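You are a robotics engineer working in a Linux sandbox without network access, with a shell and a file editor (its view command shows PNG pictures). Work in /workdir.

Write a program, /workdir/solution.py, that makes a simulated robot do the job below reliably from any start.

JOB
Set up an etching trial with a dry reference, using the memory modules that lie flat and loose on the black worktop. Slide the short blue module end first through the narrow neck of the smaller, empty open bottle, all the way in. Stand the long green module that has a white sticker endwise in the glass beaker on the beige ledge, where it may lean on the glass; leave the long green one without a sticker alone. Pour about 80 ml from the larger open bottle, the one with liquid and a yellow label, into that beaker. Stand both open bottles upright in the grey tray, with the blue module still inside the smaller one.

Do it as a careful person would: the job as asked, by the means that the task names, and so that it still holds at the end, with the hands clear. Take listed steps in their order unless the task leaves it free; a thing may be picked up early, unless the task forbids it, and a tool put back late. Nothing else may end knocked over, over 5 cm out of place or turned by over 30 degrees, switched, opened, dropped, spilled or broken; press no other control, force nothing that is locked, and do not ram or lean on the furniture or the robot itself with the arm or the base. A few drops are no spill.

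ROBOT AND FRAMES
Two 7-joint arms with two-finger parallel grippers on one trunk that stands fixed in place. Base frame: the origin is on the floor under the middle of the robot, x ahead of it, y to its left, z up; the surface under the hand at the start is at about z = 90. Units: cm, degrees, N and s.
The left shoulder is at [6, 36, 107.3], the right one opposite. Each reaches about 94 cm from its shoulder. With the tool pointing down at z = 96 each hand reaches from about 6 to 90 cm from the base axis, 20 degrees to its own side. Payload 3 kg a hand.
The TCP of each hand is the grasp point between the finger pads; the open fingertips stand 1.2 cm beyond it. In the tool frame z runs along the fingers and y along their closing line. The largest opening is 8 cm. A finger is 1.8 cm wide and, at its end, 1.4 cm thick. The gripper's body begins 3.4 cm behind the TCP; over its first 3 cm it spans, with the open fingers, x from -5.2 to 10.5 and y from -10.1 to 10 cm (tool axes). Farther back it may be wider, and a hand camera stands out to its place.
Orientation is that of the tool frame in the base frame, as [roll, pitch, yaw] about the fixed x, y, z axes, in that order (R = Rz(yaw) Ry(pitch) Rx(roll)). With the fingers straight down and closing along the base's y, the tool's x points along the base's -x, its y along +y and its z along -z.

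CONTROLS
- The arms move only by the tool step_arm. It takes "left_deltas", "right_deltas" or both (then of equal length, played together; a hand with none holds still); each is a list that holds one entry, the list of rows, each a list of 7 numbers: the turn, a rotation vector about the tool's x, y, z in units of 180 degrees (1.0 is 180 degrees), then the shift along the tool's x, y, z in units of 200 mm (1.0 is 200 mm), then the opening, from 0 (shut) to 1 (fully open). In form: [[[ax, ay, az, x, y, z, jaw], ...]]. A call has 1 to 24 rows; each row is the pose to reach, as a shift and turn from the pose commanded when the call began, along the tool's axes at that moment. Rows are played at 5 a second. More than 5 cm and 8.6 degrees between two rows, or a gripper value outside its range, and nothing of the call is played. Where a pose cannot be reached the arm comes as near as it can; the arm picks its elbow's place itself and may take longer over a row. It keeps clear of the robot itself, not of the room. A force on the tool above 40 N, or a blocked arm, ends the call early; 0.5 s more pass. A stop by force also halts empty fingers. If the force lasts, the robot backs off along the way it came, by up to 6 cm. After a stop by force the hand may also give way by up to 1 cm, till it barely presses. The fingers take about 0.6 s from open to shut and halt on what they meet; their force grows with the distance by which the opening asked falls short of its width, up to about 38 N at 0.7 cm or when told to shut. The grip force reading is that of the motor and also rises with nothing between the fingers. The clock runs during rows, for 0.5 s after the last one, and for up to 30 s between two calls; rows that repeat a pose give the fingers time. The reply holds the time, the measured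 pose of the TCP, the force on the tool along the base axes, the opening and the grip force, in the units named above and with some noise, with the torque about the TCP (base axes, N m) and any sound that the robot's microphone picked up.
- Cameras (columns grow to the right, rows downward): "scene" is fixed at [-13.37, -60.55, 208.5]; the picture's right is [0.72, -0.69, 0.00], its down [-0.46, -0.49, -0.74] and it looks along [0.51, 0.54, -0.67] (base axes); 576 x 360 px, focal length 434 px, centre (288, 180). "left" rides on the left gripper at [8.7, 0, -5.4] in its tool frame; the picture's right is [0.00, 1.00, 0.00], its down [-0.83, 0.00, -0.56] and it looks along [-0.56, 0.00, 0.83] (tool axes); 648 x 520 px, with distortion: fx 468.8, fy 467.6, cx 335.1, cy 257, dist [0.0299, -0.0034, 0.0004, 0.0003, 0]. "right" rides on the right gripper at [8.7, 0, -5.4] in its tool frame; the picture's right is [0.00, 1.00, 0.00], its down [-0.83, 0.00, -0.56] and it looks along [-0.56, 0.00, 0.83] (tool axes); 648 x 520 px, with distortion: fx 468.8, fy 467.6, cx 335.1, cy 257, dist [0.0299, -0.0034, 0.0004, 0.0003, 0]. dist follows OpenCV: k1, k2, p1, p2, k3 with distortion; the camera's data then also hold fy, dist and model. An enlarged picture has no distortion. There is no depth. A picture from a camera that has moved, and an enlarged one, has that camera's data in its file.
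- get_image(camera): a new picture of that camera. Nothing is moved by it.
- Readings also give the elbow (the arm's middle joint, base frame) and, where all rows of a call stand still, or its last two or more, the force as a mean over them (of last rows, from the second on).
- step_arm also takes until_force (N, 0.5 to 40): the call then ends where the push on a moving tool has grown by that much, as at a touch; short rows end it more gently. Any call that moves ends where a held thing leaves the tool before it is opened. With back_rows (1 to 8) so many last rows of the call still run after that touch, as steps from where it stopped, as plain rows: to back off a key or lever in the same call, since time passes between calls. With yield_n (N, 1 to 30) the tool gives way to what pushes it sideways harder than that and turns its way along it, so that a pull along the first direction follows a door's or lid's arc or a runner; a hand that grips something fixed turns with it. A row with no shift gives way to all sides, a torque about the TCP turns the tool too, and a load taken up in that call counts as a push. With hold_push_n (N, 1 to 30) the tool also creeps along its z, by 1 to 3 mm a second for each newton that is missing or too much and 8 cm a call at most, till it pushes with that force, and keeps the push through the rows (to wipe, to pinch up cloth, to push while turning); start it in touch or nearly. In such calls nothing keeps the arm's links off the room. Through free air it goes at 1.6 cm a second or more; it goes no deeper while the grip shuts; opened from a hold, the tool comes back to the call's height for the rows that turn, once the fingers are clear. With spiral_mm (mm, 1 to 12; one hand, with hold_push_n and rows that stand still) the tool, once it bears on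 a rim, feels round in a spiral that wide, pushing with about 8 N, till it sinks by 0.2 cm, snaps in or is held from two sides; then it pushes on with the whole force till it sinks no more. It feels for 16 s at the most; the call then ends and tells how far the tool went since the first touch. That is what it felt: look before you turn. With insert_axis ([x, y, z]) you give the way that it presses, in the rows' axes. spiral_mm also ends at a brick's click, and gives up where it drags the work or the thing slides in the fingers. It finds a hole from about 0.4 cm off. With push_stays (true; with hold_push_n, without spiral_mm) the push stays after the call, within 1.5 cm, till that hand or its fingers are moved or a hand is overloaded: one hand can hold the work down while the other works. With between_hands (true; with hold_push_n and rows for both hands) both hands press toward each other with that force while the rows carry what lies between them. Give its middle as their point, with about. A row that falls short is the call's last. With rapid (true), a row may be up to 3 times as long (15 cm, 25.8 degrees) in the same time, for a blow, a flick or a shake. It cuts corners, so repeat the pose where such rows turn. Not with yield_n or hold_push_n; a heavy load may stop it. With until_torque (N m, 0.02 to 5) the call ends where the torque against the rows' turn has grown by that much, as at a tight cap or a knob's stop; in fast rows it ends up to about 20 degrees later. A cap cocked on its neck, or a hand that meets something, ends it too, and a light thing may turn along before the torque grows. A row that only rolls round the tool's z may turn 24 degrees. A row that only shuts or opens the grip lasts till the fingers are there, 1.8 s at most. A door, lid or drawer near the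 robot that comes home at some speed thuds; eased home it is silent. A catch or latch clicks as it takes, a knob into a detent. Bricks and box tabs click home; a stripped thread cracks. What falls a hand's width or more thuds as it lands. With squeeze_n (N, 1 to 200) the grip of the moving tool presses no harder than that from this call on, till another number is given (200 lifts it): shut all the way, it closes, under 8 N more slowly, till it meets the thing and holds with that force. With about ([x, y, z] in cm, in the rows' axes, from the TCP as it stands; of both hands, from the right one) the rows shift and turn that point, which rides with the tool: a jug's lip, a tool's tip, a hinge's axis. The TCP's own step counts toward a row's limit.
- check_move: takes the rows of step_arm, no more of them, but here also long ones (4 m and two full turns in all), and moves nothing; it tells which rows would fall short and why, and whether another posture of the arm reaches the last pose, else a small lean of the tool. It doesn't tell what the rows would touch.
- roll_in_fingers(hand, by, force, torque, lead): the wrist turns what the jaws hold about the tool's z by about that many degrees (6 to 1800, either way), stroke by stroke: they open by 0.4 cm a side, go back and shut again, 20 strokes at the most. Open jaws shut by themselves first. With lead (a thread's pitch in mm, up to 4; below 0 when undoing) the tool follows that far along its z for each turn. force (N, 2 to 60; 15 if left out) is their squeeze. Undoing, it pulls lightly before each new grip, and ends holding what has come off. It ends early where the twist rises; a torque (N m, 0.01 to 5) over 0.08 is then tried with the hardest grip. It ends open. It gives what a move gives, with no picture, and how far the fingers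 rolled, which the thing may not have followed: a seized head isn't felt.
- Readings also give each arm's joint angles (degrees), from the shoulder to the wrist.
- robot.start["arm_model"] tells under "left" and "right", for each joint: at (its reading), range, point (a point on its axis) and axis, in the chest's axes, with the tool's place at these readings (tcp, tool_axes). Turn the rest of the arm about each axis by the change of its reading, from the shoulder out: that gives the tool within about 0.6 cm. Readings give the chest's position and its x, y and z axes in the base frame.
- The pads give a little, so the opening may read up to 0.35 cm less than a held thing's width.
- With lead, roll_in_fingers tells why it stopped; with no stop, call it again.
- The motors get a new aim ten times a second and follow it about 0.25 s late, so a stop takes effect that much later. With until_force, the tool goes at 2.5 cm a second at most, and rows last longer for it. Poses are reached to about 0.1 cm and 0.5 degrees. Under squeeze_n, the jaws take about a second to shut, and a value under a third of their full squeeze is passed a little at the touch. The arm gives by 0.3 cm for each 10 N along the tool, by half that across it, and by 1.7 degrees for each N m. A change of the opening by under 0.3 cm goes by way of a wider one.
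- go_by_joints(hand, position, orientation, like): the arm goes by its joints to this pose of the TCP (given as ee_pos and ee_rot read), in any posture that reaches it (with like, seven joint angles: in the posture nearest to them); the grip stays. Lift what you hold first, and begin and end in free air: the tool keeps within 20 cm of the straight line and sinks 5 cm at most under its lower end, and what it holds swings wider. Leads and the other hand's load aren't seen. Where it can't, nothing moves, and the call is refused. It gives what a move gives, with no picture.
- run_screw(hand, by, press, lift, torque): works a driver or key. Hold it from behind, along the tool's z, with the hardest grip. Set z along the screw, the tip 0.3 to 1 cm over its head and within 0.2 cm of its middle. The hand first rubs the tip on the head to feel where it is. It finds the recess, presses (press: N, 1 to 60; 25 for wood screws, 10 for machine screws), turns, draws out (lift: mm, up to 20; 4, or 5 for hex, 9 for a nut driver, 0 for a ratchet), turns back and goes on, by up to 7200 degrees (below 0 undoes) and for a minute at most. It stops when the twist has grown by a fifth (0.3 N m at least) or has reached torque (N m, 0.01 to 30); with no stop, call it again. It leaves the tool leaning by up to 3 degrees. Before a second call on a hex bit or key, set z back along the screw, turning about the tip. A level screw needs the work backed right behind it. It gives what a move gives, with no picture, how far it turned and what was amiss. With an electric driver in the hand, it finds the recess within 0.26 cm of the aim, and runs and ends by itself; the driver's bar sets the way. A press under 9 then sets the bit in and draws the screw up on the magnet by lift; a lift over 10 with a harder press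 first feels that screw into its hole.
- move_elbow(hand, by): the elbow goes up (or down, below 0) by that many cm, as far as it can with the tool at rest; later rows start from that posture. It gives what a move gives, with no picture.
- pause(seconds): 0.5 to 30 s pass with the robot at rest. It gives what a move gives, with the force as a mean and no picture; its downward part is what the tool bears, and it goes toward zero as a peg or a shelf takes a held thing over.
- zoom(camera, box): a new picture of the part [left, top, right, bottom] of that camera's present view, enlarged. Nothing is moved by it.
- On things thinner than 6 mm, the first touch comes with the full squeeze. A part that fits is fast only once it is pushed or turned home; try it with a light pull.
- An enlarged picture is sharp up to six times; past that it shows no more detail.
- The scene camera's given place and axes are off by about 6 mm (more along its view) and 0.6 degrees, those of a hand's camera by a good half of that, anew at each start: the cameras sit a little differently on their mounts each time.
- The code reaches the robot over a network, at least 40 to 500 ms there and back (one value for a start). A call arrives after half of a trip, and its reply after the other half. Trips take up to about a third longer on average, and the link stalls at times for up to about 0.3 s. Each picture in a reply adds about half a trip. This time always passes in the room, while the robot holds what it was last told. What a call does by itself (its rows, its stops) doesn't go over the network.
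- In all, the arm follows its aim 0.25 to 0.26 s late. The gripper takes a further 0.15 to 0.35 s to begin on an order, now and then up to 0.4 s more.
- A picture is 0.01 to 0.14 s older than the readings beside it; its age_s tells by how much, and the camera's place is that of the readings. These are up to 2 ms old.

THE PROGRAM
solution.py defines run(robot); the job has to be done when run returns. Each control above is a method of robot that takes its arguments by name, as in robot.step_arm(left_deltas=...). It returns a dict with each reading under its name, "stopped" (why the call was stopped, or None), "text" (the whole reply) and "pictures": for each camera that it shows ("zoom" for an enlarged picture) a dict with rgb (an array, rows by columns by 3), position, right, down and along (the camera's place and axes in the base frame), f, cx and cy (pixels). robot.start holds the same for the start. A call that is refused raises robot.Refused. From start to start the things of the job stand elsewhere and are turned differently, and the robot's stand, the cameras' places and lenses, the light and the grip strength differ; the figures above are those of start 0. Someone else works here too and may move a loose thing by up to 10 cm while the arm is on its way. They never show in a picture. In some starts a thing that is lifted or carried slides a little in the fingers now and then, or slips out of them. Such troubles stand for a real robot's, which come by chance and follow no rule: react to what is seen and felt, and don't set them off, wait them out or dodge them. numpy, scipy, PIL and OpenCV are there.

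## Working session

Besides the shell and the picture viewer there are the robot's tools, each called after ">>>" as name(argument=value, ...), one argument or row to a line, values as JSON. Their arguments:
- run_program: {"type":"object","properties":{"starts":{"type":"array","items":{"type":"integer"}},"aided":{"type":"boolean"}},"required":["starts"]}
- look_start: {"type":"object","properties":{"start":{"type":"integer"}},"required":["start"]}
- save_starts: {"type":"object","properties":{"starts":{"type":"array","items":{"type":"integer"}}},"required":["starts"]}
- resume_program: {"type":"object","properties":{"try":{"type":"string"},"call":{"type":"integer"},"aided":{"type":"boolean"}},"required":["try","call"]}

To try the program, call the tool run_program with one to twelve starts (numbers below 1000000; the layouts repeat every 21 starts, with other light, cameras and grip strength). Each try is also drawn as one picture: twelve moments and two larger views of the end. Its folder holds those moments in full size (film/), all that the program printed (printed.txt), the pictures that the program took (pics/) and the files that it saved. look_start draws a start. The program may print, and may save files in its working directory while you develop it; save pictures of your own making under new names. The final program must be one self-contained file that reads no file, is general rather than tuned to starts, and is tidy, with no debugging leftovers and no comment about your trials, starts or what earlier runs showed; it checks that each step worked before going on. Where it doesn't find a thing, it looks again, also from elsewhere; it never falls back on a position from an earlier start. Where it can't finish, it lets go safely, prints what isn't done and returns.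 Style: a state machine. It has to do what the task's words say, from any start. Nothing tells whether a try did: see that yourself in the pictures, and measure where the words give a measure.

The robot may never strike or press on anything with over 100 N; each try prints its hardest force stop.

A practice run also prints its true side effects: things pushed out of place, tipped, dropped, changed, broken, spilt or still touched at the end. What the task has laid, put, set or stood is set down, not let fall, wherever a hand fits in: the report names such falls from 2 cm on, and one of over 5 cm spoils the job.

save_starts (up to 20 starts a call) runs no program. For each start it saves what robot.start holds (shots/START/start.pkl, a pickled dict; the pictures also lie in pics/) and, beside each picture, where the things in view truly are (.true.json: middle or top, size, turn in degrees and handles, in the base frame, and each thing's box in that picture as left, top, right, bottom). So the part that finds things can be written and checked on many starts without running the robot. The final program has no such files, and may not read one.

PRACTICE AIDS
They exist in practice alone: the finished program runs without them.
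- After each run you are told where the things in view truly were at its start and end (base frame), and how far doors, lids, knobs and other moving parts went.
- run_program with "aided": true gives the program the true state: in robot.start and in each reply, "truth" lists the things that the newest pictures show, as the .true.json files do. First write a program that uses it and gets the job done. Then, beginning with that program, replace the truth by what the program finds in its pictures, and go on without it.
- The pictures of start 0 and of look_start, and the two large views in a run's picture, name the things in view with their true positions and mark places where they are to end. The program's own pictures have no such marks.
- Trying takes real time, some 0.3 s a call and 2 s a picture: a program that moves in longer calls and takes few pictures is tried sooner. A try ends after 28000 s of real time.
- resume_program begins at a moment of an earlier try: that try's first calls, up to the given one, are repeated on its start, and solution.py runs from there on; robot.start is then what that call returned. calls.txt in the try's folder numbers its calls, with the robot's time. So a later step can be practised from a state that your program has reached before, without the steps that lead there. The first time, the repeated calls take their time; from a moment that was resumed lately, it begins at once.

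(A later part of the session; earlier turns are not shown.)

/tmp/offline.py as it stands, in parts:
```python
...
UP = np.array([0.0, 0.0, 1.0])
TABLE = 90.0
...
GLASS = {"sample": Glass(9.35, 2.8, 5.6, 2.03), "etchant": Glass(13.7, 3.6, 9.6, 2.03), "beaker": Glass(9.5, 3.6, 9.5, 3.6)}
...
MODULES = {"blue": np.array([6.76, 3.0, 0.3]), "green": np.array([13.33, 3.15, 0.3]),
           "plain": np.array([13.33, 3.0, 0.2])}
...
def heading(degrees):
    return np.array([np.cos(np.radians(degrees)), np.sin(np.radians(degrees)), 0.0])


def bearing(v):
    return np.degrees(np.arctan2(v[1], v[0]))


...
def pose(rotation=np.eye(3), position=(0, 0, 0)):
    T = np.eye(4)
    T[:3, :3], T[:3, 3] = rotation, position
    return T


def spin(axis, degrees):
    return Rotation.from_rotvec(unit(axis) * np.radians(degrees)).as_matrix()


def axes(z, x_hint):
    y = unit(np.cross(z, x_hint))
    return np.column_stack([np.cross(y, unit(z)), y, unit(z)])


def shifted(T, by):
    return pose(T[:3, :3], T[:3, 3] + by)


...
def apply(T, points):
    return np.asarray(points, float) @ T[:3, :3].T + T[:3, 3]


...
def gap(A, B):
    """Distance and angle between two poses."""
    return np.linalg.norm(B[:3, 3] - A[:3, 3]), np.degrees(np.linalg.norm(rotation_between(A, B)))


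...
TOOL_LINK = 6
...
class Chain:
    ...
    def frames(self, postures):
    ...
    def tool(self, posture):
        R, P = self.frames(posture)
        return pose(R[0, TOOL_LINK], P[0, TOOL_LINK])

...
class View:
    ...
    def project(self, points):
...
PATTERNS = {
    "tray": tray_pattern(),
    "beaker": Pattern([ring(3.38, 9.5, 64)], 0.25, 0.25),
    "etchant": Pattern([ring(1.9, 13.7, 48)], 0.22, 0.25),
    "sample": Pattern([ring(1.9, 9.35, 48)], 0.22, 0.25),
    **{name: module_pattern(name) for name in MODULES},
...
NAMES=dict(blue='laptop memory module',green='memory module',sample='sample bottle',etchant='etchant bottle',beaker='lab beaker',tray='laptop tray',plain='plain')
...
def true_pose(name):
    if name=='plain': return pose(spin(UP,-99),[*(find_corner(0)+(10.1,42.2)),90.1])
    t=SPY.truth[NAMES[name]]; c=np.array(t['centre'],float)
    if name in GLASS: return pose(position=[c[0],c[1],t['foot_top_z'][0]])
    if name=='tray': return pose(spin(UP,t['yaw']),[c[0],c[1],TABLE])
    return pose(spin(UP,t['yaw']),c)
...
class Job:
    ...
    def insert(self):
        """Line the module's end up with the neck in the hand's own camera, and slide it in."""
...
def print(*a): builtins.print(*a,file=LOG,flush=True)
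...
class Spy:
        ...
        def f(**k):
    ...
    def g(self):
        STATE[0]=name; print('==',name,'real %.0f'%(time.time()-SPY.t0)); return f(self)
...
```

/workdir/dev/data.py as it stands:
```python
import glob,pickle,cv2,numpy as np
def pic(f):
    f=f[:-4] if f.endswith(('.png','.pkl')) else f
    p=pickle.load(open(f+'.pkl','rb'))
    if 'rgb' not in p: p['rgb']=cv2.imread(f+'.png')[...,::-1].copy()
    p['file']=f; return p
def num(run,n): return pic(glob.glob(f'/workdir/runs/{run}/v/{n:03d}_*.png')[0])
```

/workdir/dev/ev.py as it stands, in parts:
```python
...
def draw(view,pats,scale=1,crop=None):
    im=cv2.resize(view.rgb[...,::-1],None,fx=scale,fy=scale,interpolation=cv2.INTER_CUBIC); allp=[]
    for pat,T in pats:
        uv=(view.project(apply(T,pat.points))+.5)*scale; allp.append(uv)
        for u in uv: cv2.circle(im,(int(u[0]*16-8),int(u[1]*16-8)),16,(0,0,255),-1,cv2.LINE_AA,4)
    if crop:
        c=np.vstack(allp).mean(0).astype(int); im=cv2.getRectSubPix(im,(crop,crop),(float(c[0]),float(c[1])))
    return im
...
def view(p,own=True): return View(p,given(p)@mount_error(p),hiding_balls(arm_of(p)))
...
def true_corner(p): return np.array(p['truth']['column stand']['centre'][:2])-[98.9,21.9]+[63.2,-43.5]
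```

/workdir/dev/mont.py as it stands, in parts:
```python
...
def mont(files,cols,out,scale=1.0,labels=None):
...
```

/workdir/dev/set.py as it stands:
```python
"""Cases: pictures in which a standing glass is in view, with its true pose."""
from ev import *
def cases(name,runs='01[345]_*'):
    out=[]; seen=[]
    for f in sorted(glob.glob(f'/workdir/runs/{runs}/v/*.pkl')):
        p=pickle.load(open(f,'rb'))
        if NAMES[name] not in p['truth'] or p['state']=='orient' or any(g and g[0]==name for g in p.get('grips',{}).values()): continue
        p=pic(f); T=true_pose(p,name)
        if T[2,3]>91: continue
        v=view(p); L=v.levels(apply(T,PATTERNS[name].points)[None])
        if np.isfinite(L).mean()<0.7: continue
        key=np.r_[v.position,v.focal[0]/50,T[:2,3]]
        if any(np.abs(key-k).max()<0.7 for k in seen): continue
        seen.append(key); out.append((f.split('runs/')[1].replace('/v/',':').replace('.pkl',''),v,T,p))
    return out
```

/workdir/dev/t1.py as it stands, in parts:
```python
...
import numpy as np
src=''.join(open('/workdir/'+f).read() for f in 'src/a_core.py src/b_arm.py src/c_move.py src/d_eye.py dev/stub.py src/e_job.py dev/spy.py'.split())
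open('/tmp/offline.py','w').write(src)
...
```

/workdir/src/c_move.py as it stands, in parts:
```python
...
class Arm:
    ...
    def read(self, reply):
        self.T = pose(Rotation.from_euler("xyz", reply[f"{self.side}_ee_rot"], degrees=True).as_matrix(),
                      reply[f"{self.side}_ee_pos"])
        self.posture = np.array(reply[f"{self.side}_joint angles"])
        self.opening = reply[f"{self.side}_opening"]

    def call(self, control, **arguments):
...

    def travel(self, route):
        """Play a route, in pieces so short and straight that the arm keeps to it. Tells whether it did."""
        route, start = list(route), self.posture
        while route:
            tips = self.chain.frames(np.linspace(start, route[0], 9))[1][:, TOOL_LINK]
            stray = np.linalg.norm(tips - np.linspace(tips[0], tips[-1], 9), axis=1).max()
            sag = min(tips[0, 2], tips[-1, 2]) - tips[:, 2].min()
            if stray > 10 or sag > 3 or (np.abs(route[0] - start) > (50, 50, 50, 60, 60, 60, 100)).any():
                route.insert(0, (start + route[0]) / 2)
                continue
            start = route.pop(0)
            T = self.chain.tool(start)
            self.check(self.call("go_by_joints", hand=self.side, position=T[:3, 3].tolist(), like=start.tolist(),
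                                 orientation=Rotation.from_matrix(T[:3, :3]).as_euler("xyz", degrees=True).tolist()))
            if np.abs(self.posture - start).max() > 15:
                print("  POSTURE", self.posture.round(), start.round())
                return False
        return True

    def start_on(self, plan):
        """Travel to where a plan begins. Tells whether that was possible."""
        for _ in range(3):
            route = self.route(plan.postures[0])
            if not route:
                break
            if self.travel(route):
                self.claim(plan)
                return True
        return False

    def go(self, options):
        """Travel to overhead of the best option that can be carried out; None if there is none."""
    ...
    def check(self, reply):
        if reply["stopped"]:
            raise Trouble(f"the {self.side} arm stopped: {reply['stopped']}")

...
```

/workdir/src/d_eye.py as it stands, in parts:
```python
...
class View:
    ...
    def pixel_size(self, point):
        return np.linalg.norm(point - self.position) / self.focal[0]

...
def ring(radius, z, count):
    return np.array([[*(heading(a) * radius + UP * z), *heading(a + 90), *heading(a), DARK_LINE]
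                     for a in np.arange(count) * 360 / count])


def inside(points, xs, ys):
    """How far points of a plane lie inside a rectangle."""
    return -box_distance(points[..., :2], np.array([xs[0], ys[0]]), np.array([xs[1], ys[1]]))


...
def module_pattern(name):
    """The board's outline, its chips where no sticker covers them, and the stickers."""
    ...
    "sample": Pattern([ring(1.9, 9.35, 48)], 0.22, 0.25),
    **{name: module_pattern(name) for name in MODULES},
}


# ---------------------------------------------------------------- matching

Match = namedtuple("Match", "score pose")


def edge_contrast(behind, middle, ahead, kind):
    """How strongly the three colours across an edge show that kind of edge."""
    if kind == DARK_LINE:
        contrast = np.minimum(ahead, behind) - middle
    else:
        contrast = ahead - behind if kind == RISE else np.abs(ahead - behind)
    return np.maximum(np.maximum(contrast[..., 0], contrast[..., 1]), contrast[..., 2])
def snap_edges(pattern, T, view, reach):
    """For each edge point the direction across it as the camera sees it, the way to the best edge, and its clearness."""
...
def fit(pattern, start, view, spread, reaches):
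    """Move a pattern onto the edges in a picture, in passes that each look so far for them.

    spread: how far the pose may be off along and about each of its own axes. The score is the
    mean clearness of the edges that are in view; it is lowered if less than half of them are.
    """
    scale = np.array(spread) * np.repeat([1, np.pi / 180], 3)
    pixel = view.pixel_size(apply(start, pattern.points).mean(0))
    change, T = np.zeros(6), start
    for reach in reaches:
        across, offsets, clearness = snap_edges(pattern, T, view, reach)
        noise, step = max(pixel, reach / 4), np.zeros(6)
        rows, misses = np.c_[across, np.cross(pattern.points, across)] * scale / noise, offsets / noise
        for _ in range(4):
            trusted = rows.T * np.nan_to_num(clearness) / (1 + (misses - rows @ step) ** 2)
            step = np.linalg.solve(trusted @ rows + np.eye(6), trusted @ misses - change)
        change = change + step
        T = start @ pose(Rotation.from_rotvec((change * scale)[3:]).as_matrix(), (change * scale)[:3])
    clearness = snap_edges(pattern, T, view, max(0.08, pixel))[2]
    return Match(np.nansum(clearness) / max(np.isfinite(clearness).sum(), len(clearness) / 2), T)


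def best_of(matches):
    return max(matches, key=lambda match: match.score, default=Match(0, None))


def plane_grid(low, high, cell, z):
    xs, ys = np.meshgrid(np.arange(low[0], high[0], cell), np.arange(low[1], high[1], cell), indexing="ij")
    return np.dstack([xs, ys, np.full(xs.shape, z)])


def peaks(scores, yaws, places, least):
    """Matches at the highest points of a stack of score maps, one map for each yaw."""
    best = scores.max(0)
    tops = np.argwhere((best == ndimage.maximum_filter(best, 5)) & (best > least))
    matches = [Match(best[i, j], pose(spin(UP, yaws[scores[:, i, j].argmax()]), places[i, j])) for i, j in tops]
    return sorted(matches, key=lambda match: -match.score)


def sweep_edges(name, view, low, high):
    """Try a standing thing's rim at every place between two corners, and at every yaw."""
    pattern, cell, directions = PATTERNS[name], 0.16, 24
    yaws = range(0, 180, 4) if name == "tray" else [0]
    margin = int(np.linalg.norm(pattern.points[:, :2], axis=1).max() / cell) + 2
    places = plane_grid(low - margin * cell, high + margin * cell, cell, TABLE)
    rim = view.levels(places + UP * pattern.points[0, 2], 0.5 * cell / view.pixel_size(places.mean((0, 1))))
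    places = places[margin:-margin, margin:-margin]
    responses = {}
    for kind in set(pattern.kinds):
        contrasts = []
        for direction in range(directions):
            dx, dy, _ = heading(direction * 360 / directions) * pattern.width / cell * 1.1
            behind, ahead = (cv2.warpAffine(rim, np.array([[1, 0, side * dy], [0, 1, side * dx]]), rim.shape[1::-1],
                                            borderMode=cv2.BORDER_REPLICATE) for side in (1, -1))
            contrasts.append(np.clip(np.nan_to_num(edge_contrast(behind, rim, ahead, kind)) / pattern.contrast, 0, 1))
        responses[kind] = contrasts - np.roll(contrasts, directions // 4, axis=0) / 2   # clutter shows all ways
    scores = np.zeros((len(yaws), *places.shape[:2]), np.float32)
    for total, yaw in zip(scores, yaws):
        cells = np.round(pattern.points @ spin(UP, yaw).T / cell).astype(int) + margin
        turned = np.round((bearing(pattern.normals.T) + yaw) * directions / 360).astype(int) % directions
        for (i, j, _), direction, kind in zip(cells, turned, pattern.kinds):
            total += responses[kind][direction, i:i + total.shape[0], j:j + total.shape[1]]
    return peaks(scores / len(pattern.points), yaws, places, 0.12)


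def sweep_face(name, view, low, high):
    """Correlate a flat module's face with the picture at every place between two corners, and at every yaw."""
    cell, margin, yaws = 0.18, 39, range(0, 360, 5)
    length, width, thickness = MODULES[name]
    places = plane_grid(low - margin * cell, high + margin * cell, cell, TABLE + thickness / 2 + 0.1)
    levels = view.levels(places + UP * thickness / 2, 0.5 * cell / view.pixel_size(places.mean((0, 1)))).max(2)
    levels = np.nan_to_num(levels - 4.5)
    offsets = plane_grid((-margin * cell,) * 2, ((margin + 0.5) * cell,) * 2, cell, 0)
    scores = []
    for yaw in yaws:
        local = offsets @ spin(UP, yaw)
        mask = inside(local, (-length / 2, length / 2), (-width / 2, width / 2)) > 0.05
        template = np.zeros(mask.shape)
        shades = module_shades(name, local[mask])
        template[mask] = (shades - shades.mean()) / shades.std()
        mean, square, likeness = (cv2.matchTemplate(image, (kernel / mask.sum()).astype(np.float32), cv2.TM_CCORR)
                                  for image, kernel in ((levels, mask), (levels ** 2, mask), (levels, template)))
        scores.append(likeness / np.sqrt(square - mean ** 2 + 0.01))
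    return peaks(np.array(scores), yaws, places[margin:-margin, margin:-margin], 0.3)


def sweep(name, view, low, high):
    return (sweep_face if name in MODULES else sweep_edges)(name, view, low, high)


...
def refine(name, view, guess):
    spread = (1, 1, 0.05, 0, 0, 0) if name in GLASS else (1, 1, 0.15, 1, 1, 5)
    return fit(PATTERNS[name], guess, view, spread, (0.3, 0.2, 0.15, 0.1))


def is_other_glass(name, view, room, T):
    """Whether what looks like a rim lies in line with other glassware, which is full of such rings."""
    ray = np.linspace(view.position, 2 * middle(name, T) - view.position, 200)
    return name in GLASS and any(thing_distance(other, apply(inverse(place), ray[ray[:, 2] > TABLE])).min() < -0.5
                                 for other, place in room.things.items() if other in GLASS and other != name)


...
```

```bash
cd /workdir; cat > /tmp/r2.py <<'E'
import sys; sys.path.insert(0,'dev')
from ev import *
ims=[]
for run,n,m in (('015_start108',118,124),('015_start105',98,105),('015_start110',89,96),('013_start0',93,97)):
    p=num(run,n); 
    fs=sorted(glob.glob(f'runs/{run}/v/*_survey_*.pkl')); q=pic([f for f in fs if int(f.split('/')[-1][:3])>n][0])
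    G=q['things']['green']; v=view(p)
    print(run,'expected',p['things']['green'][:3,[0,2,3]].T.ravel(),'\n   fit',G[:3,[0,2,3]].T.ravel(),'\n   true',q['truth']['memory module'],q['things']['beaker'][:3,3])
    ims.append(draw(v,[(PATTERNS['green'],G)]))
mont(ims,2,'viz/g.png')
E
python /tmp/r2.py; sed -n '/== stand/,/Done/p' runs/015_start108/log.txt | cut -c1-180| sed 's/stopped in row.*got//'
```

```text
015_start108 expected [-0.33  0.09 -0.94 -0.91  0.25  0.34 43.52 -3.25 96.75] 
   fit [-0.21  0.1  -0.97 -0.94  0.26  0.23 42.36 -2.98 96.97] 
   true {'name': 'memory module', 'centre': [42.7, -3.2, 96.3], 'size': [13.3, 3.2, 0.3], 'yaw': -28.0, 'tilt': 60, 'foot_top_z': [90.4, 102.1]} [42.3  -3.05 90.2 ]
015_start105 expected [-0.33  0.09 -0.94 -0.91  0.24  0.35 59.57  3.03 96.71] 
   fit [-0.46  0.1  -0.88 -0.86  0.19  0.47 59.1   2.92 96.32] 
   true {'name': 'memory module', 'centre': [59.2, 2.8, 96.3], 'size': [13.3, 3.2, 0.3], 'yaw': -11.0, 'tilt': 61, 'foot_top_z': [90.4, 102.2]} [58.32  3.18 90.19]
015_start110 expected [-0.33  0.09 -0.94 -0.91  0.24  0.34 50.85  7.54 96.77] 
   fit [-0.47  0.09 -0.88 -0.86  0.2   0.48 50.54  7.48 96.28] 
   true {'name': 'memory module', 'centre': [50.7, 7.4, 96.3], 'size': [13.3, 3.2, 0.3], 'yaw': -11.0, 'tilt': 60, 'foot_top_z': [90.4, 102.1]} [49.55  7.87 90.12]
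013_start0 expected [ 0.3  -0.17  0.94 -0.81  0.47  0.34 59.56  2.32 96.69] 
   fit [ 0.3  -0.17  0.94 -0.81  0.47  0.34 59.56  2.32 96.69] 
   true {'name': 'memory module', 'centre': [59.6, 2.3, 96.6], 'size': [13.3, 3.2, 0.3], 'yaw': -28.0, 'tilt': 67, 'foot_top_z': [90.4, 102.8]} [58.5  3.  90. ]
== stand real 339
  99 step r  t 191.3  [58.63, -9.3, 108.18] F [0.3, 0.0, -1.0] open 3.05 q [-26, -1, 45, 125, 58, 46, 80] 
  100 go_b r  t 194.5  [45.38, 1.48, 116.17] F [-0.3, -0.8, -0.2] open 3.05 q [-4, -16, 42, 122, 18, 56, 78] 
  101 go_b r  t 196.2  [35.71, 4.39, 122.69] F [-0.5, 0.2, -0.6] open 3.05 q [18, -26, 39, 125, -21, 60, 75] 
  102 go_b r  t 197.3  [40.69, -2.54, 118.83] F [0.0, -0.1, -0.2] open 3.05 q [14, -30, 36, 135, -30, 52, 82] 
  103 go_b l  t 199.6  [50.65, 43.39, 127.99] F [-0.5, 0.0, -0.1] open 4.59 q [-15, -14, 8, 103, -7, 97, -65] 
  104 go_b l  t 201.3  [50.89, 13.86, 123.92] F [0.3, 0.4, 0.2] open 4.59 q [-9, -1, 36, 92, -1, 102, -92] 
  105 go_b l  t 203.1  [55.85, -2.86, 122.76] F [0.5, -0.7, 0.3] open 4.59 q [12, 21, 33, 69, -7, 97, -137] 
  106 get_image right
  module 0.96 [-0.06 -0.03  0.  ] [-0.26  0.08 -0.15]
  107 zoom left
  near beaker 0.90 [ 0.37 -0.21  0.06]
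  108 step r {'until_force': 4} t 206.5  [41.06, -2.75, 113.91] F [0.2, 0.7, -0.9] open 3.05 q [12, -27, 39, 140, -34, 47, 87] 
  109 get_image right
  module 0.96 [0.02 0.   0.02] [-0.2  -0.04 -0.05]
  110 zoom left
  near beaker 0.88 [0.13 0.05 0.01]
  111 step r {'until_force': 4} t 210.8  [41.16, -2.65, 107.09] F [0.3, -0.7, 0.3] open 3.05 q [7, -22, 45, 144, -42, 41, 98] 
  112 get_image right
  module 0.93 [-0.01 -0.   -0.04] [0.7  0.06 0.09]
  113 zoom left
  near beaker 0.86 [-0.08 -0.04  0.02]
  114 step r {'until_force': 4} t 214.2  [44.26, -3.5, 103.44] F [-0.5, 0.3, -0.4] open 3.05 q [10, -12, 34, 140, -24, 40, 79] 
  115 step r {'until_force': 2.5} t 216.8 STOP stopped in row 10 (right hand): the force on the tool changed by as much as was asked; the commanded pose now lies on the row's line,
  116 step r  t 218.4  [44.25, -3.48, 102.6] F [-0.6, -1.5, -0.1] open 4.65 q [10, -11, 35, 140, -26, 39, 80] 
  117 step r  t 220.4  [44.3, -3.53, 106.62] F [0.6, 0.6, 0.4] open 4.65 q [12, -15, 33, 138, -20, 44, 74] 
  118 get_image right
  module 0.75 [0.12 0.05 1.22] [-0.1   6.59 -2.38]
Done: the green module into the beaker.
```

View /workdir/viz/g.png

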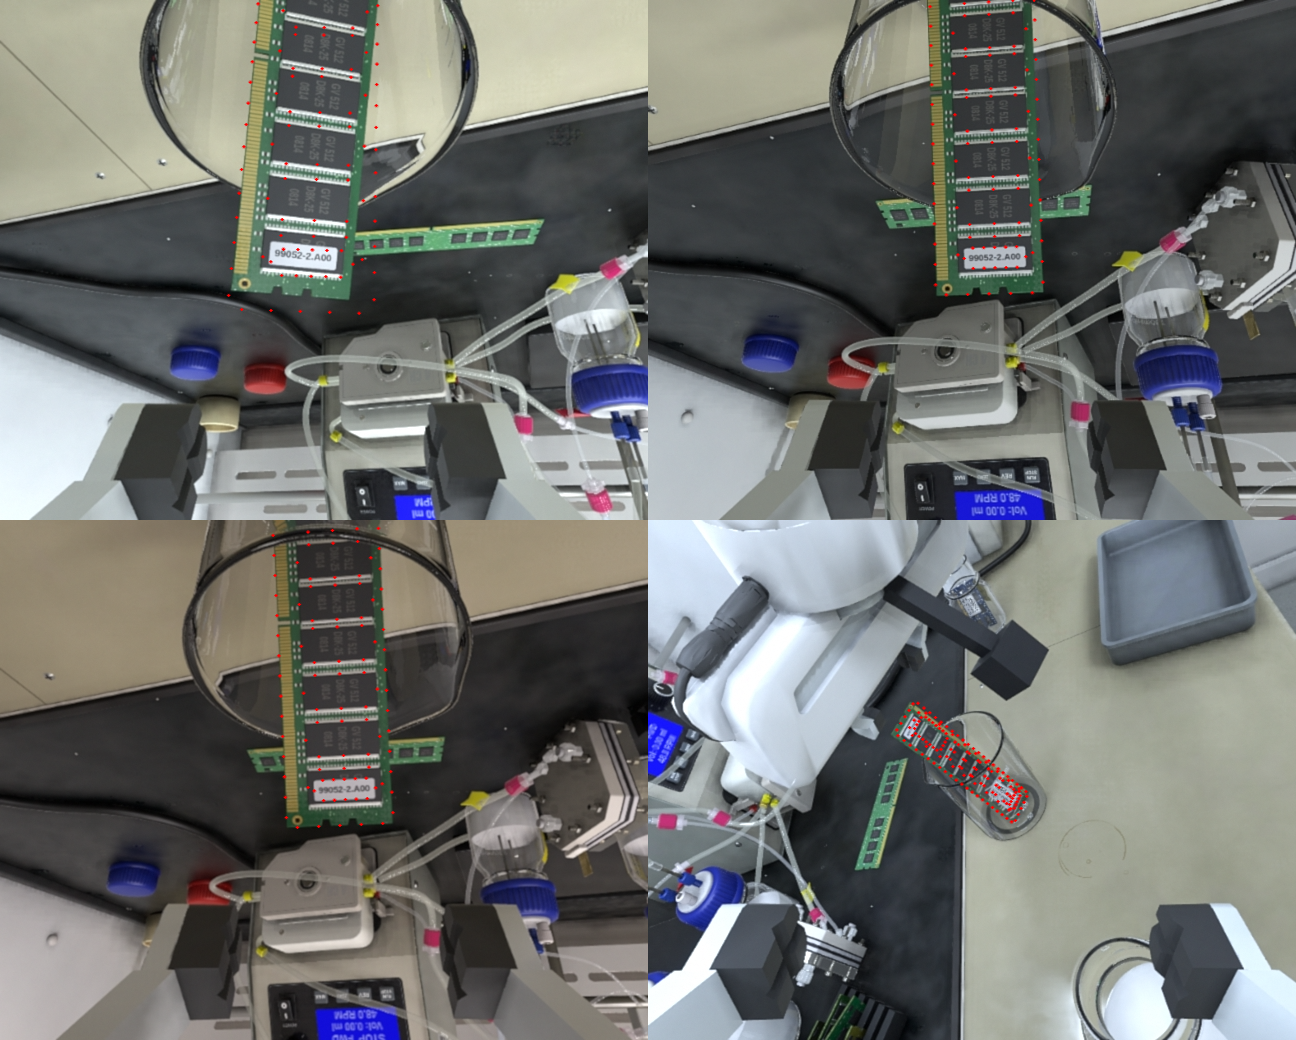

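```bash
cd /workdir; cp -r src old/src_015; python - <<'E'
f='src/c_move.py'; s=open(f).read()
a=s.index("    def travel(self, route):"); b=s.index("    def start_on(self, plan):")
s=s[:a]+'''    def travel(self, route):
        """Play a route, in pieces so short and straight that the arm keeps to it. Tells whether it did."""
        route, start = list(route), self.posture
        while route:
            change = np.abs(route[0] - start)
            tips = self.chain.frames(np.linspace(start, route[0], 9))[1][:, TOOL_LINK]
            stray = np.linalg.norm(tips - np.linspace(tips[0], tips[-1], 9), axis=1).max()
            sag = min(tips[0, 2], tips[-1, 2]) - tips[:, 2].min()
            if stray < 10 and sag < 3 and (change < (50, 50, 50, 60, 60, 60, 100)).all() and self.go_to(route[0]):
                start = route.pop(0)
                if np.abs(self.posture - start).max() > 15:
                    print("  POSTURE", self.posture.round(), start.round())
                    return False
            elif change.max() > 8:
                route.insert(0, (start + route[0]) / 2)
            else:
                return False
        return True

    def go_to(self, posture):
        """One move by the joints. Tells whether the robot took it on."""
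        T = self.chain.tool(posture)
        try:
            reply = self.call("go_by_joints", hand=self.side, position=T[:3, 3].tolist(), like=posture.tolist(),
                              orientation=Rotation.from_matrix(T[:3, :3]).as_euler("xyz", degrees=True).tolist())
        except Trouble:
            return False
        self.check(reply)
        return True

'''+s[b:]
open(f,'w').write(s)

f='src/d_eye.py'; s=open(f).read()
a=s.index("def sweep_edges("); b=s.index("def sweep_face(")
s=s[:a]+'''def sweep_edges(name, view, low, high):
    """Try a standing thing's rim at every place between two corners, and at every yaw.

    What counts is whether edges run along the rim, however faint. The way they run is held
    as a complex number of twice the angle, so that it is the same for either order of colours.
    """
    pattern, cell = PATTERNS[name], 0.16
    yaws = range(0, 180, 4) if name == "tray" else [0]
    margin = int(np.linalg.norm(pattern.points[:, :2], axis=1).max() / cell) + 2
    places = plane_grid(low - margin * cell, high + margin * cell, cell / 2, TABLE)
    rim = view.levels(places + UP * pattern.points[0, 2], cell / 4 / view.pixel_size(places.mean((0, 1))))
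    dx, dy = np.nan_to_num(np.gradient(rim.mean(2), cell / 2))
    real, imaginary, power = (cv2.GaussianBlur(part, (0, 0), 1.1)[::2, ::2]
                              for part in (dx * dx - dy * dy, 2 * dx * dy, dx * dx + dy * dy + FAINT ** 2))
    scores = []
    for yaw in yaws:
        kernel = np.zeros((2 * margin + 1,) * 2, np.complex64)
        i, j, _ = np.round(pattern.points @ spin(UP, yaw).T / cell).astype(int).T + margin
        np.add.at(kernel, (i, j), np.exp(2j * np.radians(bearing(pattern.normals.T) + yaw)) / len(i))
        scores.append(cv2.matchTemplate(real / power, kernel.real.copy(), cv2.TM_CCORR)
                      + cv2.matchTemplate(imaginary / power, kernel.imag.copy(), cv2.TM_CCORR))
    return peaks(np.array(scores), yaws, places[::2, ::2][margin:-margin, margin:-margin], 0.25)


'''+s[b:]
s=s.replace('''def best_of(matches):''','''def runs_along(view, points, tangents):
    """How well the edges in a picture run along a line, given by points and tangents: 1 if all do, 0 by chance."""
    rays = points - view.position
    across = np.cross(rays, tangents)
    ways = [way / np.linalg.norm(way, axis=1, keepdims=True) for way in (across, np.cross(across, rays))]
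    pixel = view.pixel_size(points.mean(0))
    cell = max(0.05, 0.7 * pixel)
    patches = points[:, None] + np.einsum("pw,wnk->npk", list(product(range(-2, 3), repeat=2)), ways) * cell
    levels = view.levels(patches, 0.5 * cell / pixel).mean(2).reshape(-1, 5, 5)
    crosswise, lengthwise = ((np.diff(levels, axis=axis) ** 2).mean((1, 2)) / cell ** 2 for axis in (1, 2))
    return mean_in_view((crosswise - lengthwise) / (crosswise + lengthwise + FAINT ** 2))


def glass_score(name, view, T):
    """How well both the rim and the outline of a glass show at a pose."""
    eye, wall = view.position - T[:3, 3], WALLS[name]
    radii, heights = wall[:, 0, 0], wall[:, 0, 2]
    rays = wall[..., None, :3] - eye
    crossings = eye[:2] + rays[..., :2] * ((heights - eye[2]) / (rays[..., 2] + 1e-6))[..., None]
    outline = wall[(np.linalg.norm(crossings, axis=-1) > radii - 0.015).all(-1)]
    return (runs_along(view, outline[:, :3] + T[:3, 3], outline[:, 3:6])
            + runs_along(view, PATTERNS[name].points + T[:3, 3], PATTERNS[name].tangents)) / 2


def best_of(matches):''')
s=s.replace('''    clearness = snap_edges(pattern, T, view, max(0.08, pixel))[2]
    return Match(np.nansum(clearness) / max(np.isfinite(clearness).sum(), len(clearness) / 2), T)
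''','''    return Match(mean_in_view(snap_edges(pattern, T, view, max(0.08, pixel))[2]), T)
''')
s=s.replace('''    spread: how far the pose may be off along and about each of its own axes. The score is the
    mean clearness of the edges that are in view; it is lowered if less than half of them are.
''','''    spread: how far the pose may be off along and about each of its own axes.
''')
s=s.replace('''Match = namedtuple("Match", "score pose")

''','''Match = namedtuple("Match", "score pose")
FAINT = 0.25   # a change of log brightness, over a cm, that is too weak to tell of an edge


def mean_in_view(values):
    """The mean over the points that are seen; it is lowered if less than half of them are."""
    return np.nansum(values) / max(np.isfinite(values).sum(), len(values) / 2)

''')
s=s.replace('''    **{name: module_pattern(name) for name in MODULES},
}
''','''    **{name: module_pattern(name) for name in MODULES},
}
WALLS = {
    "beaker": wall_rings((0.3, 9.5), (3.45, 3.45)),
    "etchant": wall_rings((0.6, 8.0, 8.8, 9.7, 10.6, 10.95, 11.2, 11.35, 13.7),
                          (3.55, 3.55, 3.4, 2.9, 2.1, 2.3, 2.3, 2.02, 2.02)),
    "sample": wall_rings((0.5, 4.9, 5.4, 5.9, 6.3, 6.6, 6.85, 7.0, 9.35),
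                         (2.8, 2.8, 2.68, 2.35, 2.05, 2.3, 2.3, 2.02, 2.02)),
}
''')
s=s.replace('''def inside(points, xs, ys):''','''def wall_rings(heights, radii):
    """The outside of a glass as a stack of rings."""
    return np.array([ring(np.interp(z, heights, radii), z, 60) for z in np.linspace(heights[0], heights[-1], 36)])


def inside(points, xs, ys):''')
s=s.replace('''    spread = (1, 1, 0.05, 0, 0, 0) if name in GLASS else (1, 1, 0.15, 1, 1, 5)
    return fit(PATTERNS[name], guess, view, spread, (0.3, 0.2, 0.15, 0.1))
''','''    spread = (1, 1, 0.05, 0, 0, 0) if name in GLASS else (1, 1, 0.15, 1, 1, 5)
    score, T = fit(PATTERNS[name], guess, view, spread, (0.3, 0.2, 0.15, 0.1))
    return Match(glass_score(name, view, T) if name in GLASS else score, T)
''')
open(f,'w').write(s)
E
cat > /tmp/o4.py <<'E'
import sys; sys.path.insert(0,'dev')
from set import *
for name in sys.argv[1:]:
    R=[]; t0=time.time()
    for lab,v,T,p in cases(name):
        room=type('R',(),{'things':{o:true_pose(p,o) for o in GLASS if NAMES[o] in p['truth']}})
        c=[shifted(t,UP*(T-t)[2,3]) for _,t in sweep(name,v,T[:2,3]-22,T[:2,3]+22)]
        c=[t for t in c[:30] if not is_other_glass(name,v,room,t) or gap(T,t)[0]<1][:12]
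        M=[refine(name,v,t) for t in c]; d=np.array([gap(T,m.pose)[0] for m in M]); s=np.array([m.score for m in M])
        ok=d<0.9
        R.append((s[ok].max(initial=0),s[(d>1.1)].max(initial=0),s[d>9].max(initial=0),np.argmax(ok) if ok.any() else 99,d[s.argmax()],lab))
    A=np.array([r[:5] for r in R])
    print(name,len(R),'%.0fs'%(time.time()-t0),'true',np.percentile(A[:,0],[0,5,25,50]),'false',np.percentile(A[:,1],[50,75,95,100]),'far',np.percentile(A[:,2],[50,75,95,100]),'rank',np.percentile(A[:,3],[50,90,95,100]),'err',np.percentile(A[:,4],[50,90,95]))
    for r in sorted(R,key=lambda r:r[0]-r[1])[:5]: print('    ',np.array(r[:5]),r[5])
E
(OMP_NUM_THREADS=1 timeout 550 python -W ignore /tmp/o4.py sample etchant > /tmp/a.txt 2>&1 &) ; OMP_NUM_THREADS=1 timeout 550 python -W ignore /tmp/o4.py beaker tray; cat /tmp/a.txt
```

```text
beaker 66 45s true [0.   0.61 0.77 0.84] false [0.27 0.33 0.44 0.64] far [0.21 0.28 0.4  0.45] rank [ 0.  0.  0. 99.] err [0.26 0.42 0.48]
     [ 0.    0.64  0.21 99.    1.24] 015_start105:207_stow_rz
     [0.6  0.43 0.22 0.   0.46] 015_start108:112_stand_r
     [0.48 0.3  0.29 0.   0.29] 015_start105:098_stand_r
     [0.54 0.25 0.21 1.   0.16] 015_start108:118_stand_r
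     [0.67 0.38 0.38 0.   0.41] 015_start110:083_stand_r
tray 36 46s true [0.72 0.75 0.84 0.93] false [0.63 0.7  0.8  0.84] far [0.5  0.57 0.73 0.84] rank [0. 0. 0. 0.] err [0.24 0.47 0.61]
     [ 0.75  0.8   0.8   0.   15.38] 013_start0:018_survey_r
     [0.84 0.81 0.   0.   0.42] 015_start105:207_stow_rz
     [0.78 0.73 0.   0.   0.28] 015_start105:202_pick_bottle_l
     [0.89 0.84 0.84 0.   0.61] 015_start105:011_survey_rz
     [0.75 0.69 0.42 0.   0.62] 014_start17:008_survey_r
sample 55 38s true [0.47 0.52 0.67 0.79] false [0.28 0.39 0.54 0.58] far [0.18 0.24 0.31 0.36] rank [0. 0. 1. 2.] err [0.11 0.27 0.34]
     [0.72 0.58 0.25 0.   0.4 ] 013_start0:181_check_r
     [0.59 0.44 0.31 2.   0.48] 013_start0:085_stand_l
     [0.66 0.5  0.25 1.   0.07] 015_start110:191_check_l
     [0.52 0.29 0.   0.   0.09] 015_start108:045_insert_l
     [0.68 0.43 0.24 0.   0.1 ] 015_start106:059_survey_l
etchant 48 31s true [0.   0.57 0.77 0.82] false [0.25 0.34 0.51 0.61] far [0.17 0.23 0.32 0.47] rank [ 0.  0.  0. 99.] err [0.12 0.28 0.35]
     [ 0.    0.33  0.26 99.    6.47] 015_start105:214_stow_rz
     [0.31 0.35 0.15 0.   3.58] 015_start110:148_stow_rz
     [0.52 0.35 0.2  0.   0.12] 013_start0:167_stow_l
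     [0.81 0.61 0.15 0.   0.24] 014_start14:005_survey_l
     [0.74 0.47 0.47 2.   0.07] 014_start15:001_o_l
```

```bash
cd /workdir; python - <<'E'
f='src/d_eye.py'; s=open(f).read()
s=s.replace('''def glass_score(name, view, T):
    """How well both the rim and the outline of a glass show at a pose."""
    eye, wall''','''def outline_score(name, view, T):
    """How well the outline of a standing glass shows."""
    eye, wall''')
s=s.replace('''    return (runs_along(view, outline[:, :3] + T[:3, 3], outline[:, 3:6])
            + runs_along(view, PATTERNS[name].points + T[:3, 3], PATTERNS[name].tangents)) / 2
''','''    return runs_along(view, outline[:, :3] + T[:3, 3], outline[:, 3:6])
''')
s=s.replace('''    spread = (1, 1, 0.05, 0, 0, 0) if name in GLASS else (1, 1, 0.15, 1, 1, 5)
    score, T = fit(PATTERNS[name], guess, view, spread, (0.3, 0.2, 0.15, 0.1))
    return Match(glass_score(name, view, T) if name in GLASS else score, T)
''','''    """Fit a thing that stands or lies near a guessed pose, and judge the fit."""
    pattern, spread = PATTERNS[name], (1, 1, 0.05, 0, 0, 0) if name in GLASS else (1, 1, 0.15, 1, 1, 5)
    score, T = fit(pattern, guess, view, spread, (0.3, 0.2, 0.15, 0.1))
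    if name in GLASS:
        score = outline_score(name, view, T)
    if name not in MODULES:
        score = (score + runs_along(view, apply(T, pattern.points), pattern.tangents @ T[:3, :3].T)) / 2
    return Match(score, T)
''')
open(f,'w').write(s)
E
cat > /tmp/o5.py <<'E'
import sys; sys.path.insert(0,'dev')
from set import *
for name in ('blue','green','plain'):
    R=[]
    for f in sorted(glob.glob('/workdir/runs/01[345]_*/v/*survey_?.pkl')):
        p=pic(f)
        if NAMES[name] not in p['truth'] or p.get('left',5)<(5 if name=='blue' else 4) or any(p.get('grips',{}).values()): continue
        if name=='green' and p.get('left',5)==5: continue
        v=view(p); T=true_pose(p,name)
        if np.isfinite(v.levels(apply(T,PATTERNS[name].points)[None])).mean()<0.7: continue
        c0=true_corner(p); c=sweep(name,v,c0+(-31,0),c0+(22,100))[:25]
        M=[refine(name,v,t) for _,t in c]; d=np.array([gap(T,m.pose)[0] for m in M]); s=np.array([m.score for m in M]); ok=d<1
        n=np.array([x[0] for x in c]); rk=lambda s:np.argmax(ok[np.argsort(-s)]) if ok.any() else 99
        print(name,f[14:],'ncc %.2f/%.2f rank %d | fit %.2f/%.2f rank %d | sum rank %d'%(n[ok].max(initial=0),n[~ok].max(),rk(n),s[ok].max(initial=0),s[~ok].max(),rk(s),rk(s+n)))
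E
(OMP_NUM_THREADS=1 timeout 550 python -W ignore /tmp/o5.py > /tmp/a.txt 2>&1 &) ; OMP_NUM_THREADS=1 timeout 550 python -W ignore /tmp/o4.py tray; sleep 100; cat /tmp/a.txt
```

```text
tray 36 52s true [0.68 0.74 0.83 0.89] false [0.64 0.7  0.75 0.78] far [0.46 0.54 0.72 0.78] rank [0. 0. 0. 0.] err [0.24 0.47 0.61]
     [0.69 0.64 0.4  0.   0.62] 014_start17:008_survey_r
     [0.81 0.75 0.75 0.   0.61] 013_start0:018_survey_r
     [0.76 0.69 0.   0.   0.28] 015_start105:202_pick_bottle_l
     [0.84 0.76 0.53 0.   0.22] 015_start105:133_pour_lz
     [0.68 0.59 0.53 0.   0.24] 013_start0:167_stow_l
blue 013_start0/v/015_survey_l.pkl ncc 0.74/0.59 rank 0 | fit 0.94/0.76 rank 0 | sum rank 0
blue 013_start0/v/018_survey_r.pkl ncc 0.77/0.54 rank 0 | fit 0.96/0.68 rank 0 | sum rank 0
blue 014_start11/v/006_survey_r.pkl ncc 0.72/0.55 rank 0 | fit 0.94/0.52 rank 0 | sum rank 0
blue 014_start13/v/007_survey_r.pkl ncc 0.74/0.56 rank 0 | fit 0.92/0.45 rank 0 | sum rank 0
blue 014_start14/v/005_survey_l.pkl ncc 0.74/0.58 rank 0 | fit 0.95/0.77 rank 0 | sum rank 0
blue 014_start14/v/008_survey_r.pkl ncc 0.73/0.53 rank 0 | fit 0.92/0.63 rank 0 | sum rank 0
blue 014_start15/v/005_survey_l.pkl ncc 0.75/0.58 rank 0 | fit 0.90/0.75 rank 0 | sum rank 0
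blue 014_start15/v/009_survey_r.pkl ncc 0.80/0.56 rank 0 | fit 0.95/0.53 rank 0 | sum rank 0
blue 014_start17/v/008_survey_r.pkl ncc 0.76/0.54 rank 0 | fit 0.94/0.70 rank 0 | sum rank 0
blue 014_start2/v/007_survey_r.pkl ncc 0.76/0.55 rank 0 | fit 0.96/0.58 rank 0 | sum rank 0
blue 014_start20/v/007_survey_r.pkl ncc 0.77/0.55 rank 0 | fit 0.92/0.67 rank 0 | sum rank 0
blue 014_start5/v/008_survey_r.pkl ncc 0.75/0.53 rank 0 | fit 0.91/0.64 rank 0 | sum rank 0
blue 015_start105/v/009_survey_l.pkl ncc 0.77/0.57 rank 0 | fit 0.96/0.74 rank 0 | sum rank 0
blue 015_start105/v/010_survey_r.pkl ncc 0.73/0.54 rank 0 | fit 0.89/0.63 rank 0 | sum rank 0
blue 015_start106/v/010_survey_r.pkl ncc 0.76/0.53 rank 0 | fit 0.94/0.45 rank 0 | sum rank 0
blue 015_start108/v/009_survey_r.pkl ncc 0.66/0.59 rank 0 | fit 0.91/0.46 rank 0 | sum rank 0
blue 015_start110/v/008_survey_r.pkl ncc 0.75/0.55 rank 0 | fit 0.90/0.64 rank 0 | sum rank 0
green 013_start0/v/055_survey_l.pkl ncc 0.72/0.54 rank 0 | fit 0.99/0.49 rank 0 | sum rank 0
green 013_start0/v/060_survey_r.pkl ncc 0.72/0.53 rank 0 | fit 0.97/0.41 rank 0 | sum rank 0
green 015_start105/v/061_survey_r.pkl ncc 0.71/0.51 rank 0 | fit 0.95/0.49 rank 0 | sum rank 0
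green 015_start105/v/062_survey_l.pkl ncc 0.74/0.50 rank 0 | fit 0.98/0.49 rank 0 | sum rank 0
green 015_start108/v/078_survey_r.pkl ncc 0.70/0.53 rank 0 | fit 0.96/0.40 rank 0 | sum rank 0
green 015_start110/v/053_survey_l.pkl ncc 0.55/0.55 rank 1 | fit 0.84/0.45 rank 0 | sum rank 0
green 015_start110/v/054_survey_r.pkl ncc 0.70/0.54 rank 0 | fit 0.93/0.45 rank 0 | sum rank 0
plain 013_start0/v/055_survey_l.pkl ncc 0.76/0.60 rank 0 | fit 1.00/0.34 rank 0 | sum rank 0
plain 013_start0/v/060_survey_r.pkl ncc 0.74/0.65 rank 0 | fit 1.00/0.46 rank 0 | sum rank 0
plain 015_start105/v/061_survey_r.pkl ncc 0.71/0.65 rank 0 | fit 1.00/0.34 rank 0 | sum rank 0
plain 015_start105/v/062_survey_l.pkl ncc 0.74/0.61 rank 0 | fit 1.00/0.42 rank 0 | sum rank 0
plain 015_start108/v/078_survey_r.pkl ncc 0.73/0.59 rank 0 | fit 1.00/0.53 rank 0 | sum rank 0
plain 015_start110/v/054_survey_r.pkl ncc 0.75/0.62 rank 0 | fit 1.00/0.39 rank 0 | sum rank 0
```

```bash
cd /workdir; python - <<'E'
import sys; sys.path.insert(0,'dev')
from ev import *
import glob
fs=[sorted(glob.glob('runs/015_start105/v/015*.png'))[0],sorted(glob.glob('runs/015_start105/v/*pick_module*.png'))[1],sorted(glob.glob('runs/015_start105/v/*pick_module*.png'))[2],sorted(glob.glob('runs/015_start105/v/*pick_module*.png'))[4]]
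print(fs); mont(fs,2,'viz/g.png')
E
```

```text
['runs/015_start105/v/015_survey_lz.png', 'runs/015_start105/v/029_pick_module_r.png', 'runs/015_start105/v/034_pick_module_r.png', 'runs/015_start105/v/074_pick_module_r.png']
```

View /workdir/viz/g.png

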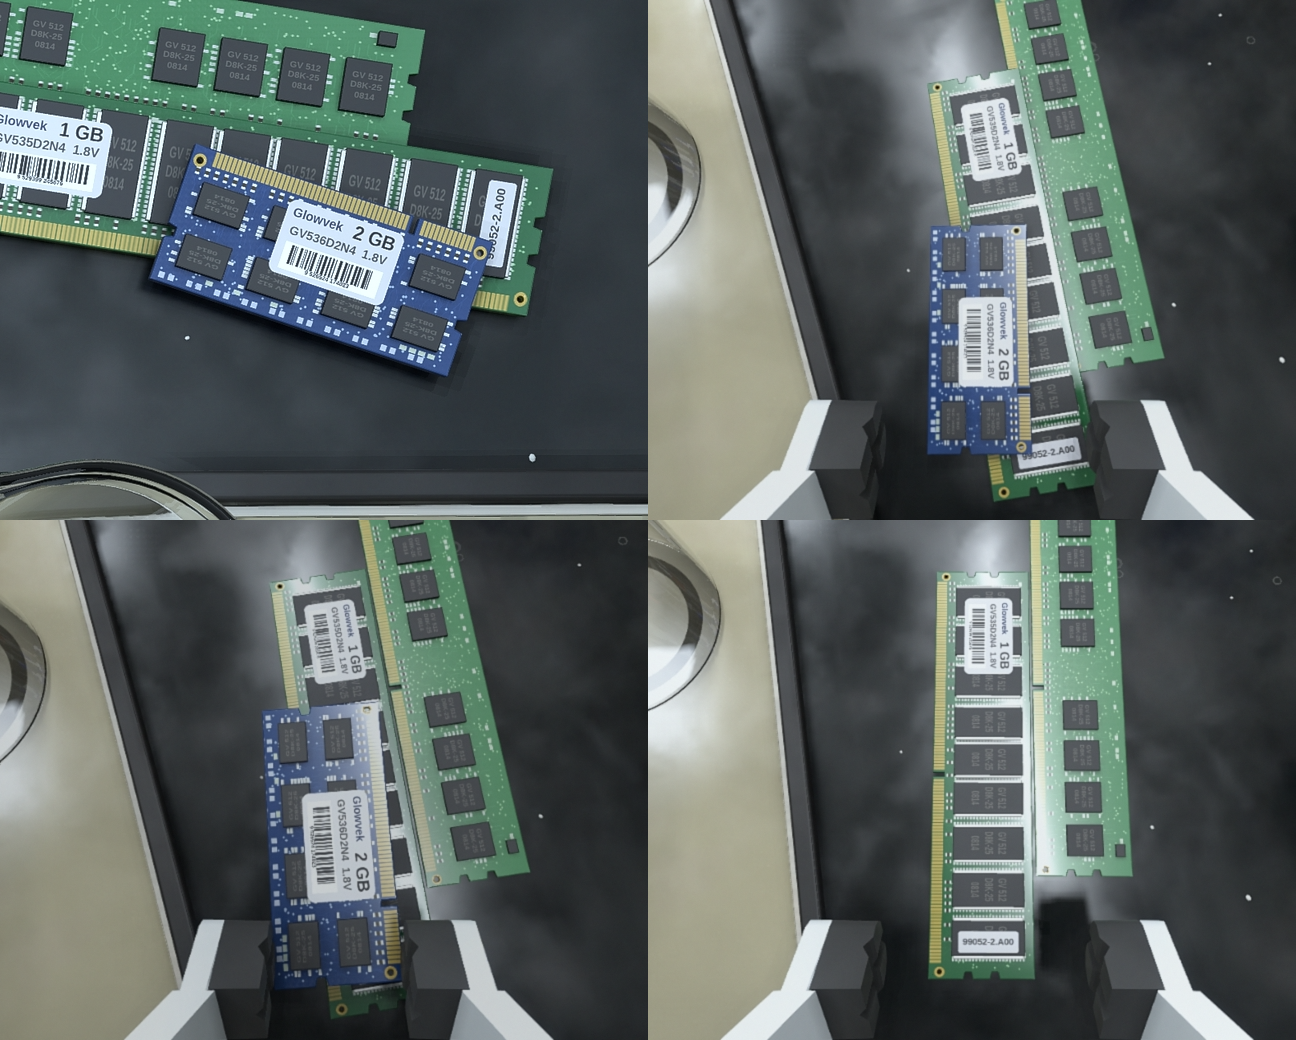

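```bash
cd /workdir; cat dev/level.py; ls runs/015_start110/v | grep pour | grep png; python - <<'E'
import sys; sys.path.insert(0,'dev')
from ev import *
ims=[]
for run,n in (('015_start105',151),('015_start110',None)):
    p=num(run,n) if n else pic(sorted(glob.glob(f'runs/{run}/v/*pour*z.png'))[-1]); v=view(p); T=refine('beaker',v,p['things']['beaker']).pose
    im=cv2.resize(v.rgb[...,::-1],None,fx=1.3,fy=1.3,interpolation=cv2.INTER_CUBIC)
    for ml,col in ((60,(255,0,0)),(80,(0,0,255)),(100,(0,160,0))):
        for a in range(0,360,10):
            u=(v.project(T[:3,3]*(1,1,0)+heading(a)*3.25+UP*(90+0.3+ml/33.2))+.5)*1.3; cv2.circle(im,(int(u[0]),int(u[1])),1,col,-1)
    ims.append(im)
mont(ims,2,'viz/g.png')
E
```

```text
import sys,pickle,numpy as np,cv2; sys.path.insert(0,'/workdir/dev')
from ortho import project
def unwrap(p,bk,r=3.35,s=80,span=80):
    d=p['position']-bk; a0=np.arctan2(d[1],d[0])
    A,Z=np.meshgrid(a0+np.radians(np.linspace(-span,span,500)),np.arange(6,-.3,-1/s))
    P=bk+np.stack([r*np.cos(A),r*np.sin(A),Z],-1); uv=project(p,P).astype(np.float32)-.5
    im=cv2.remap(p['rgb'][...,::-1].copy(),uv[...,0],uv[...,1],cv2.INTER_CUBIC)
    for z in np.arange(0,6,.5):
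        y=int(round((6-z)*s)); cv2.line(im,(0,y),(25,y),(0,0,255),1); cv2.line(im,(245,y),(255,y),(0,0,255),1); cv2.putText(im,str(z),(2,y-2),0,.4,(255,0,0),1)
    return im
if __name__=='__main__':
    from mont import mont
    bk=np.array([58.4,2.9,90])
    mont([unwrap(pickle.load(open(f'/workdir/runs/{n}.pkl','rb')),bk) for n in ['009_start0/side77','009_start0/sideend','010_start0/sideend','010_start0/level']],4,'/workdir/viz/a.png')
114_pour_rz.png
116_pour_rz.png
118_pour_rz.png
120_pour_rz.png
124_pour_rz.png
128_pour_rz.png
```

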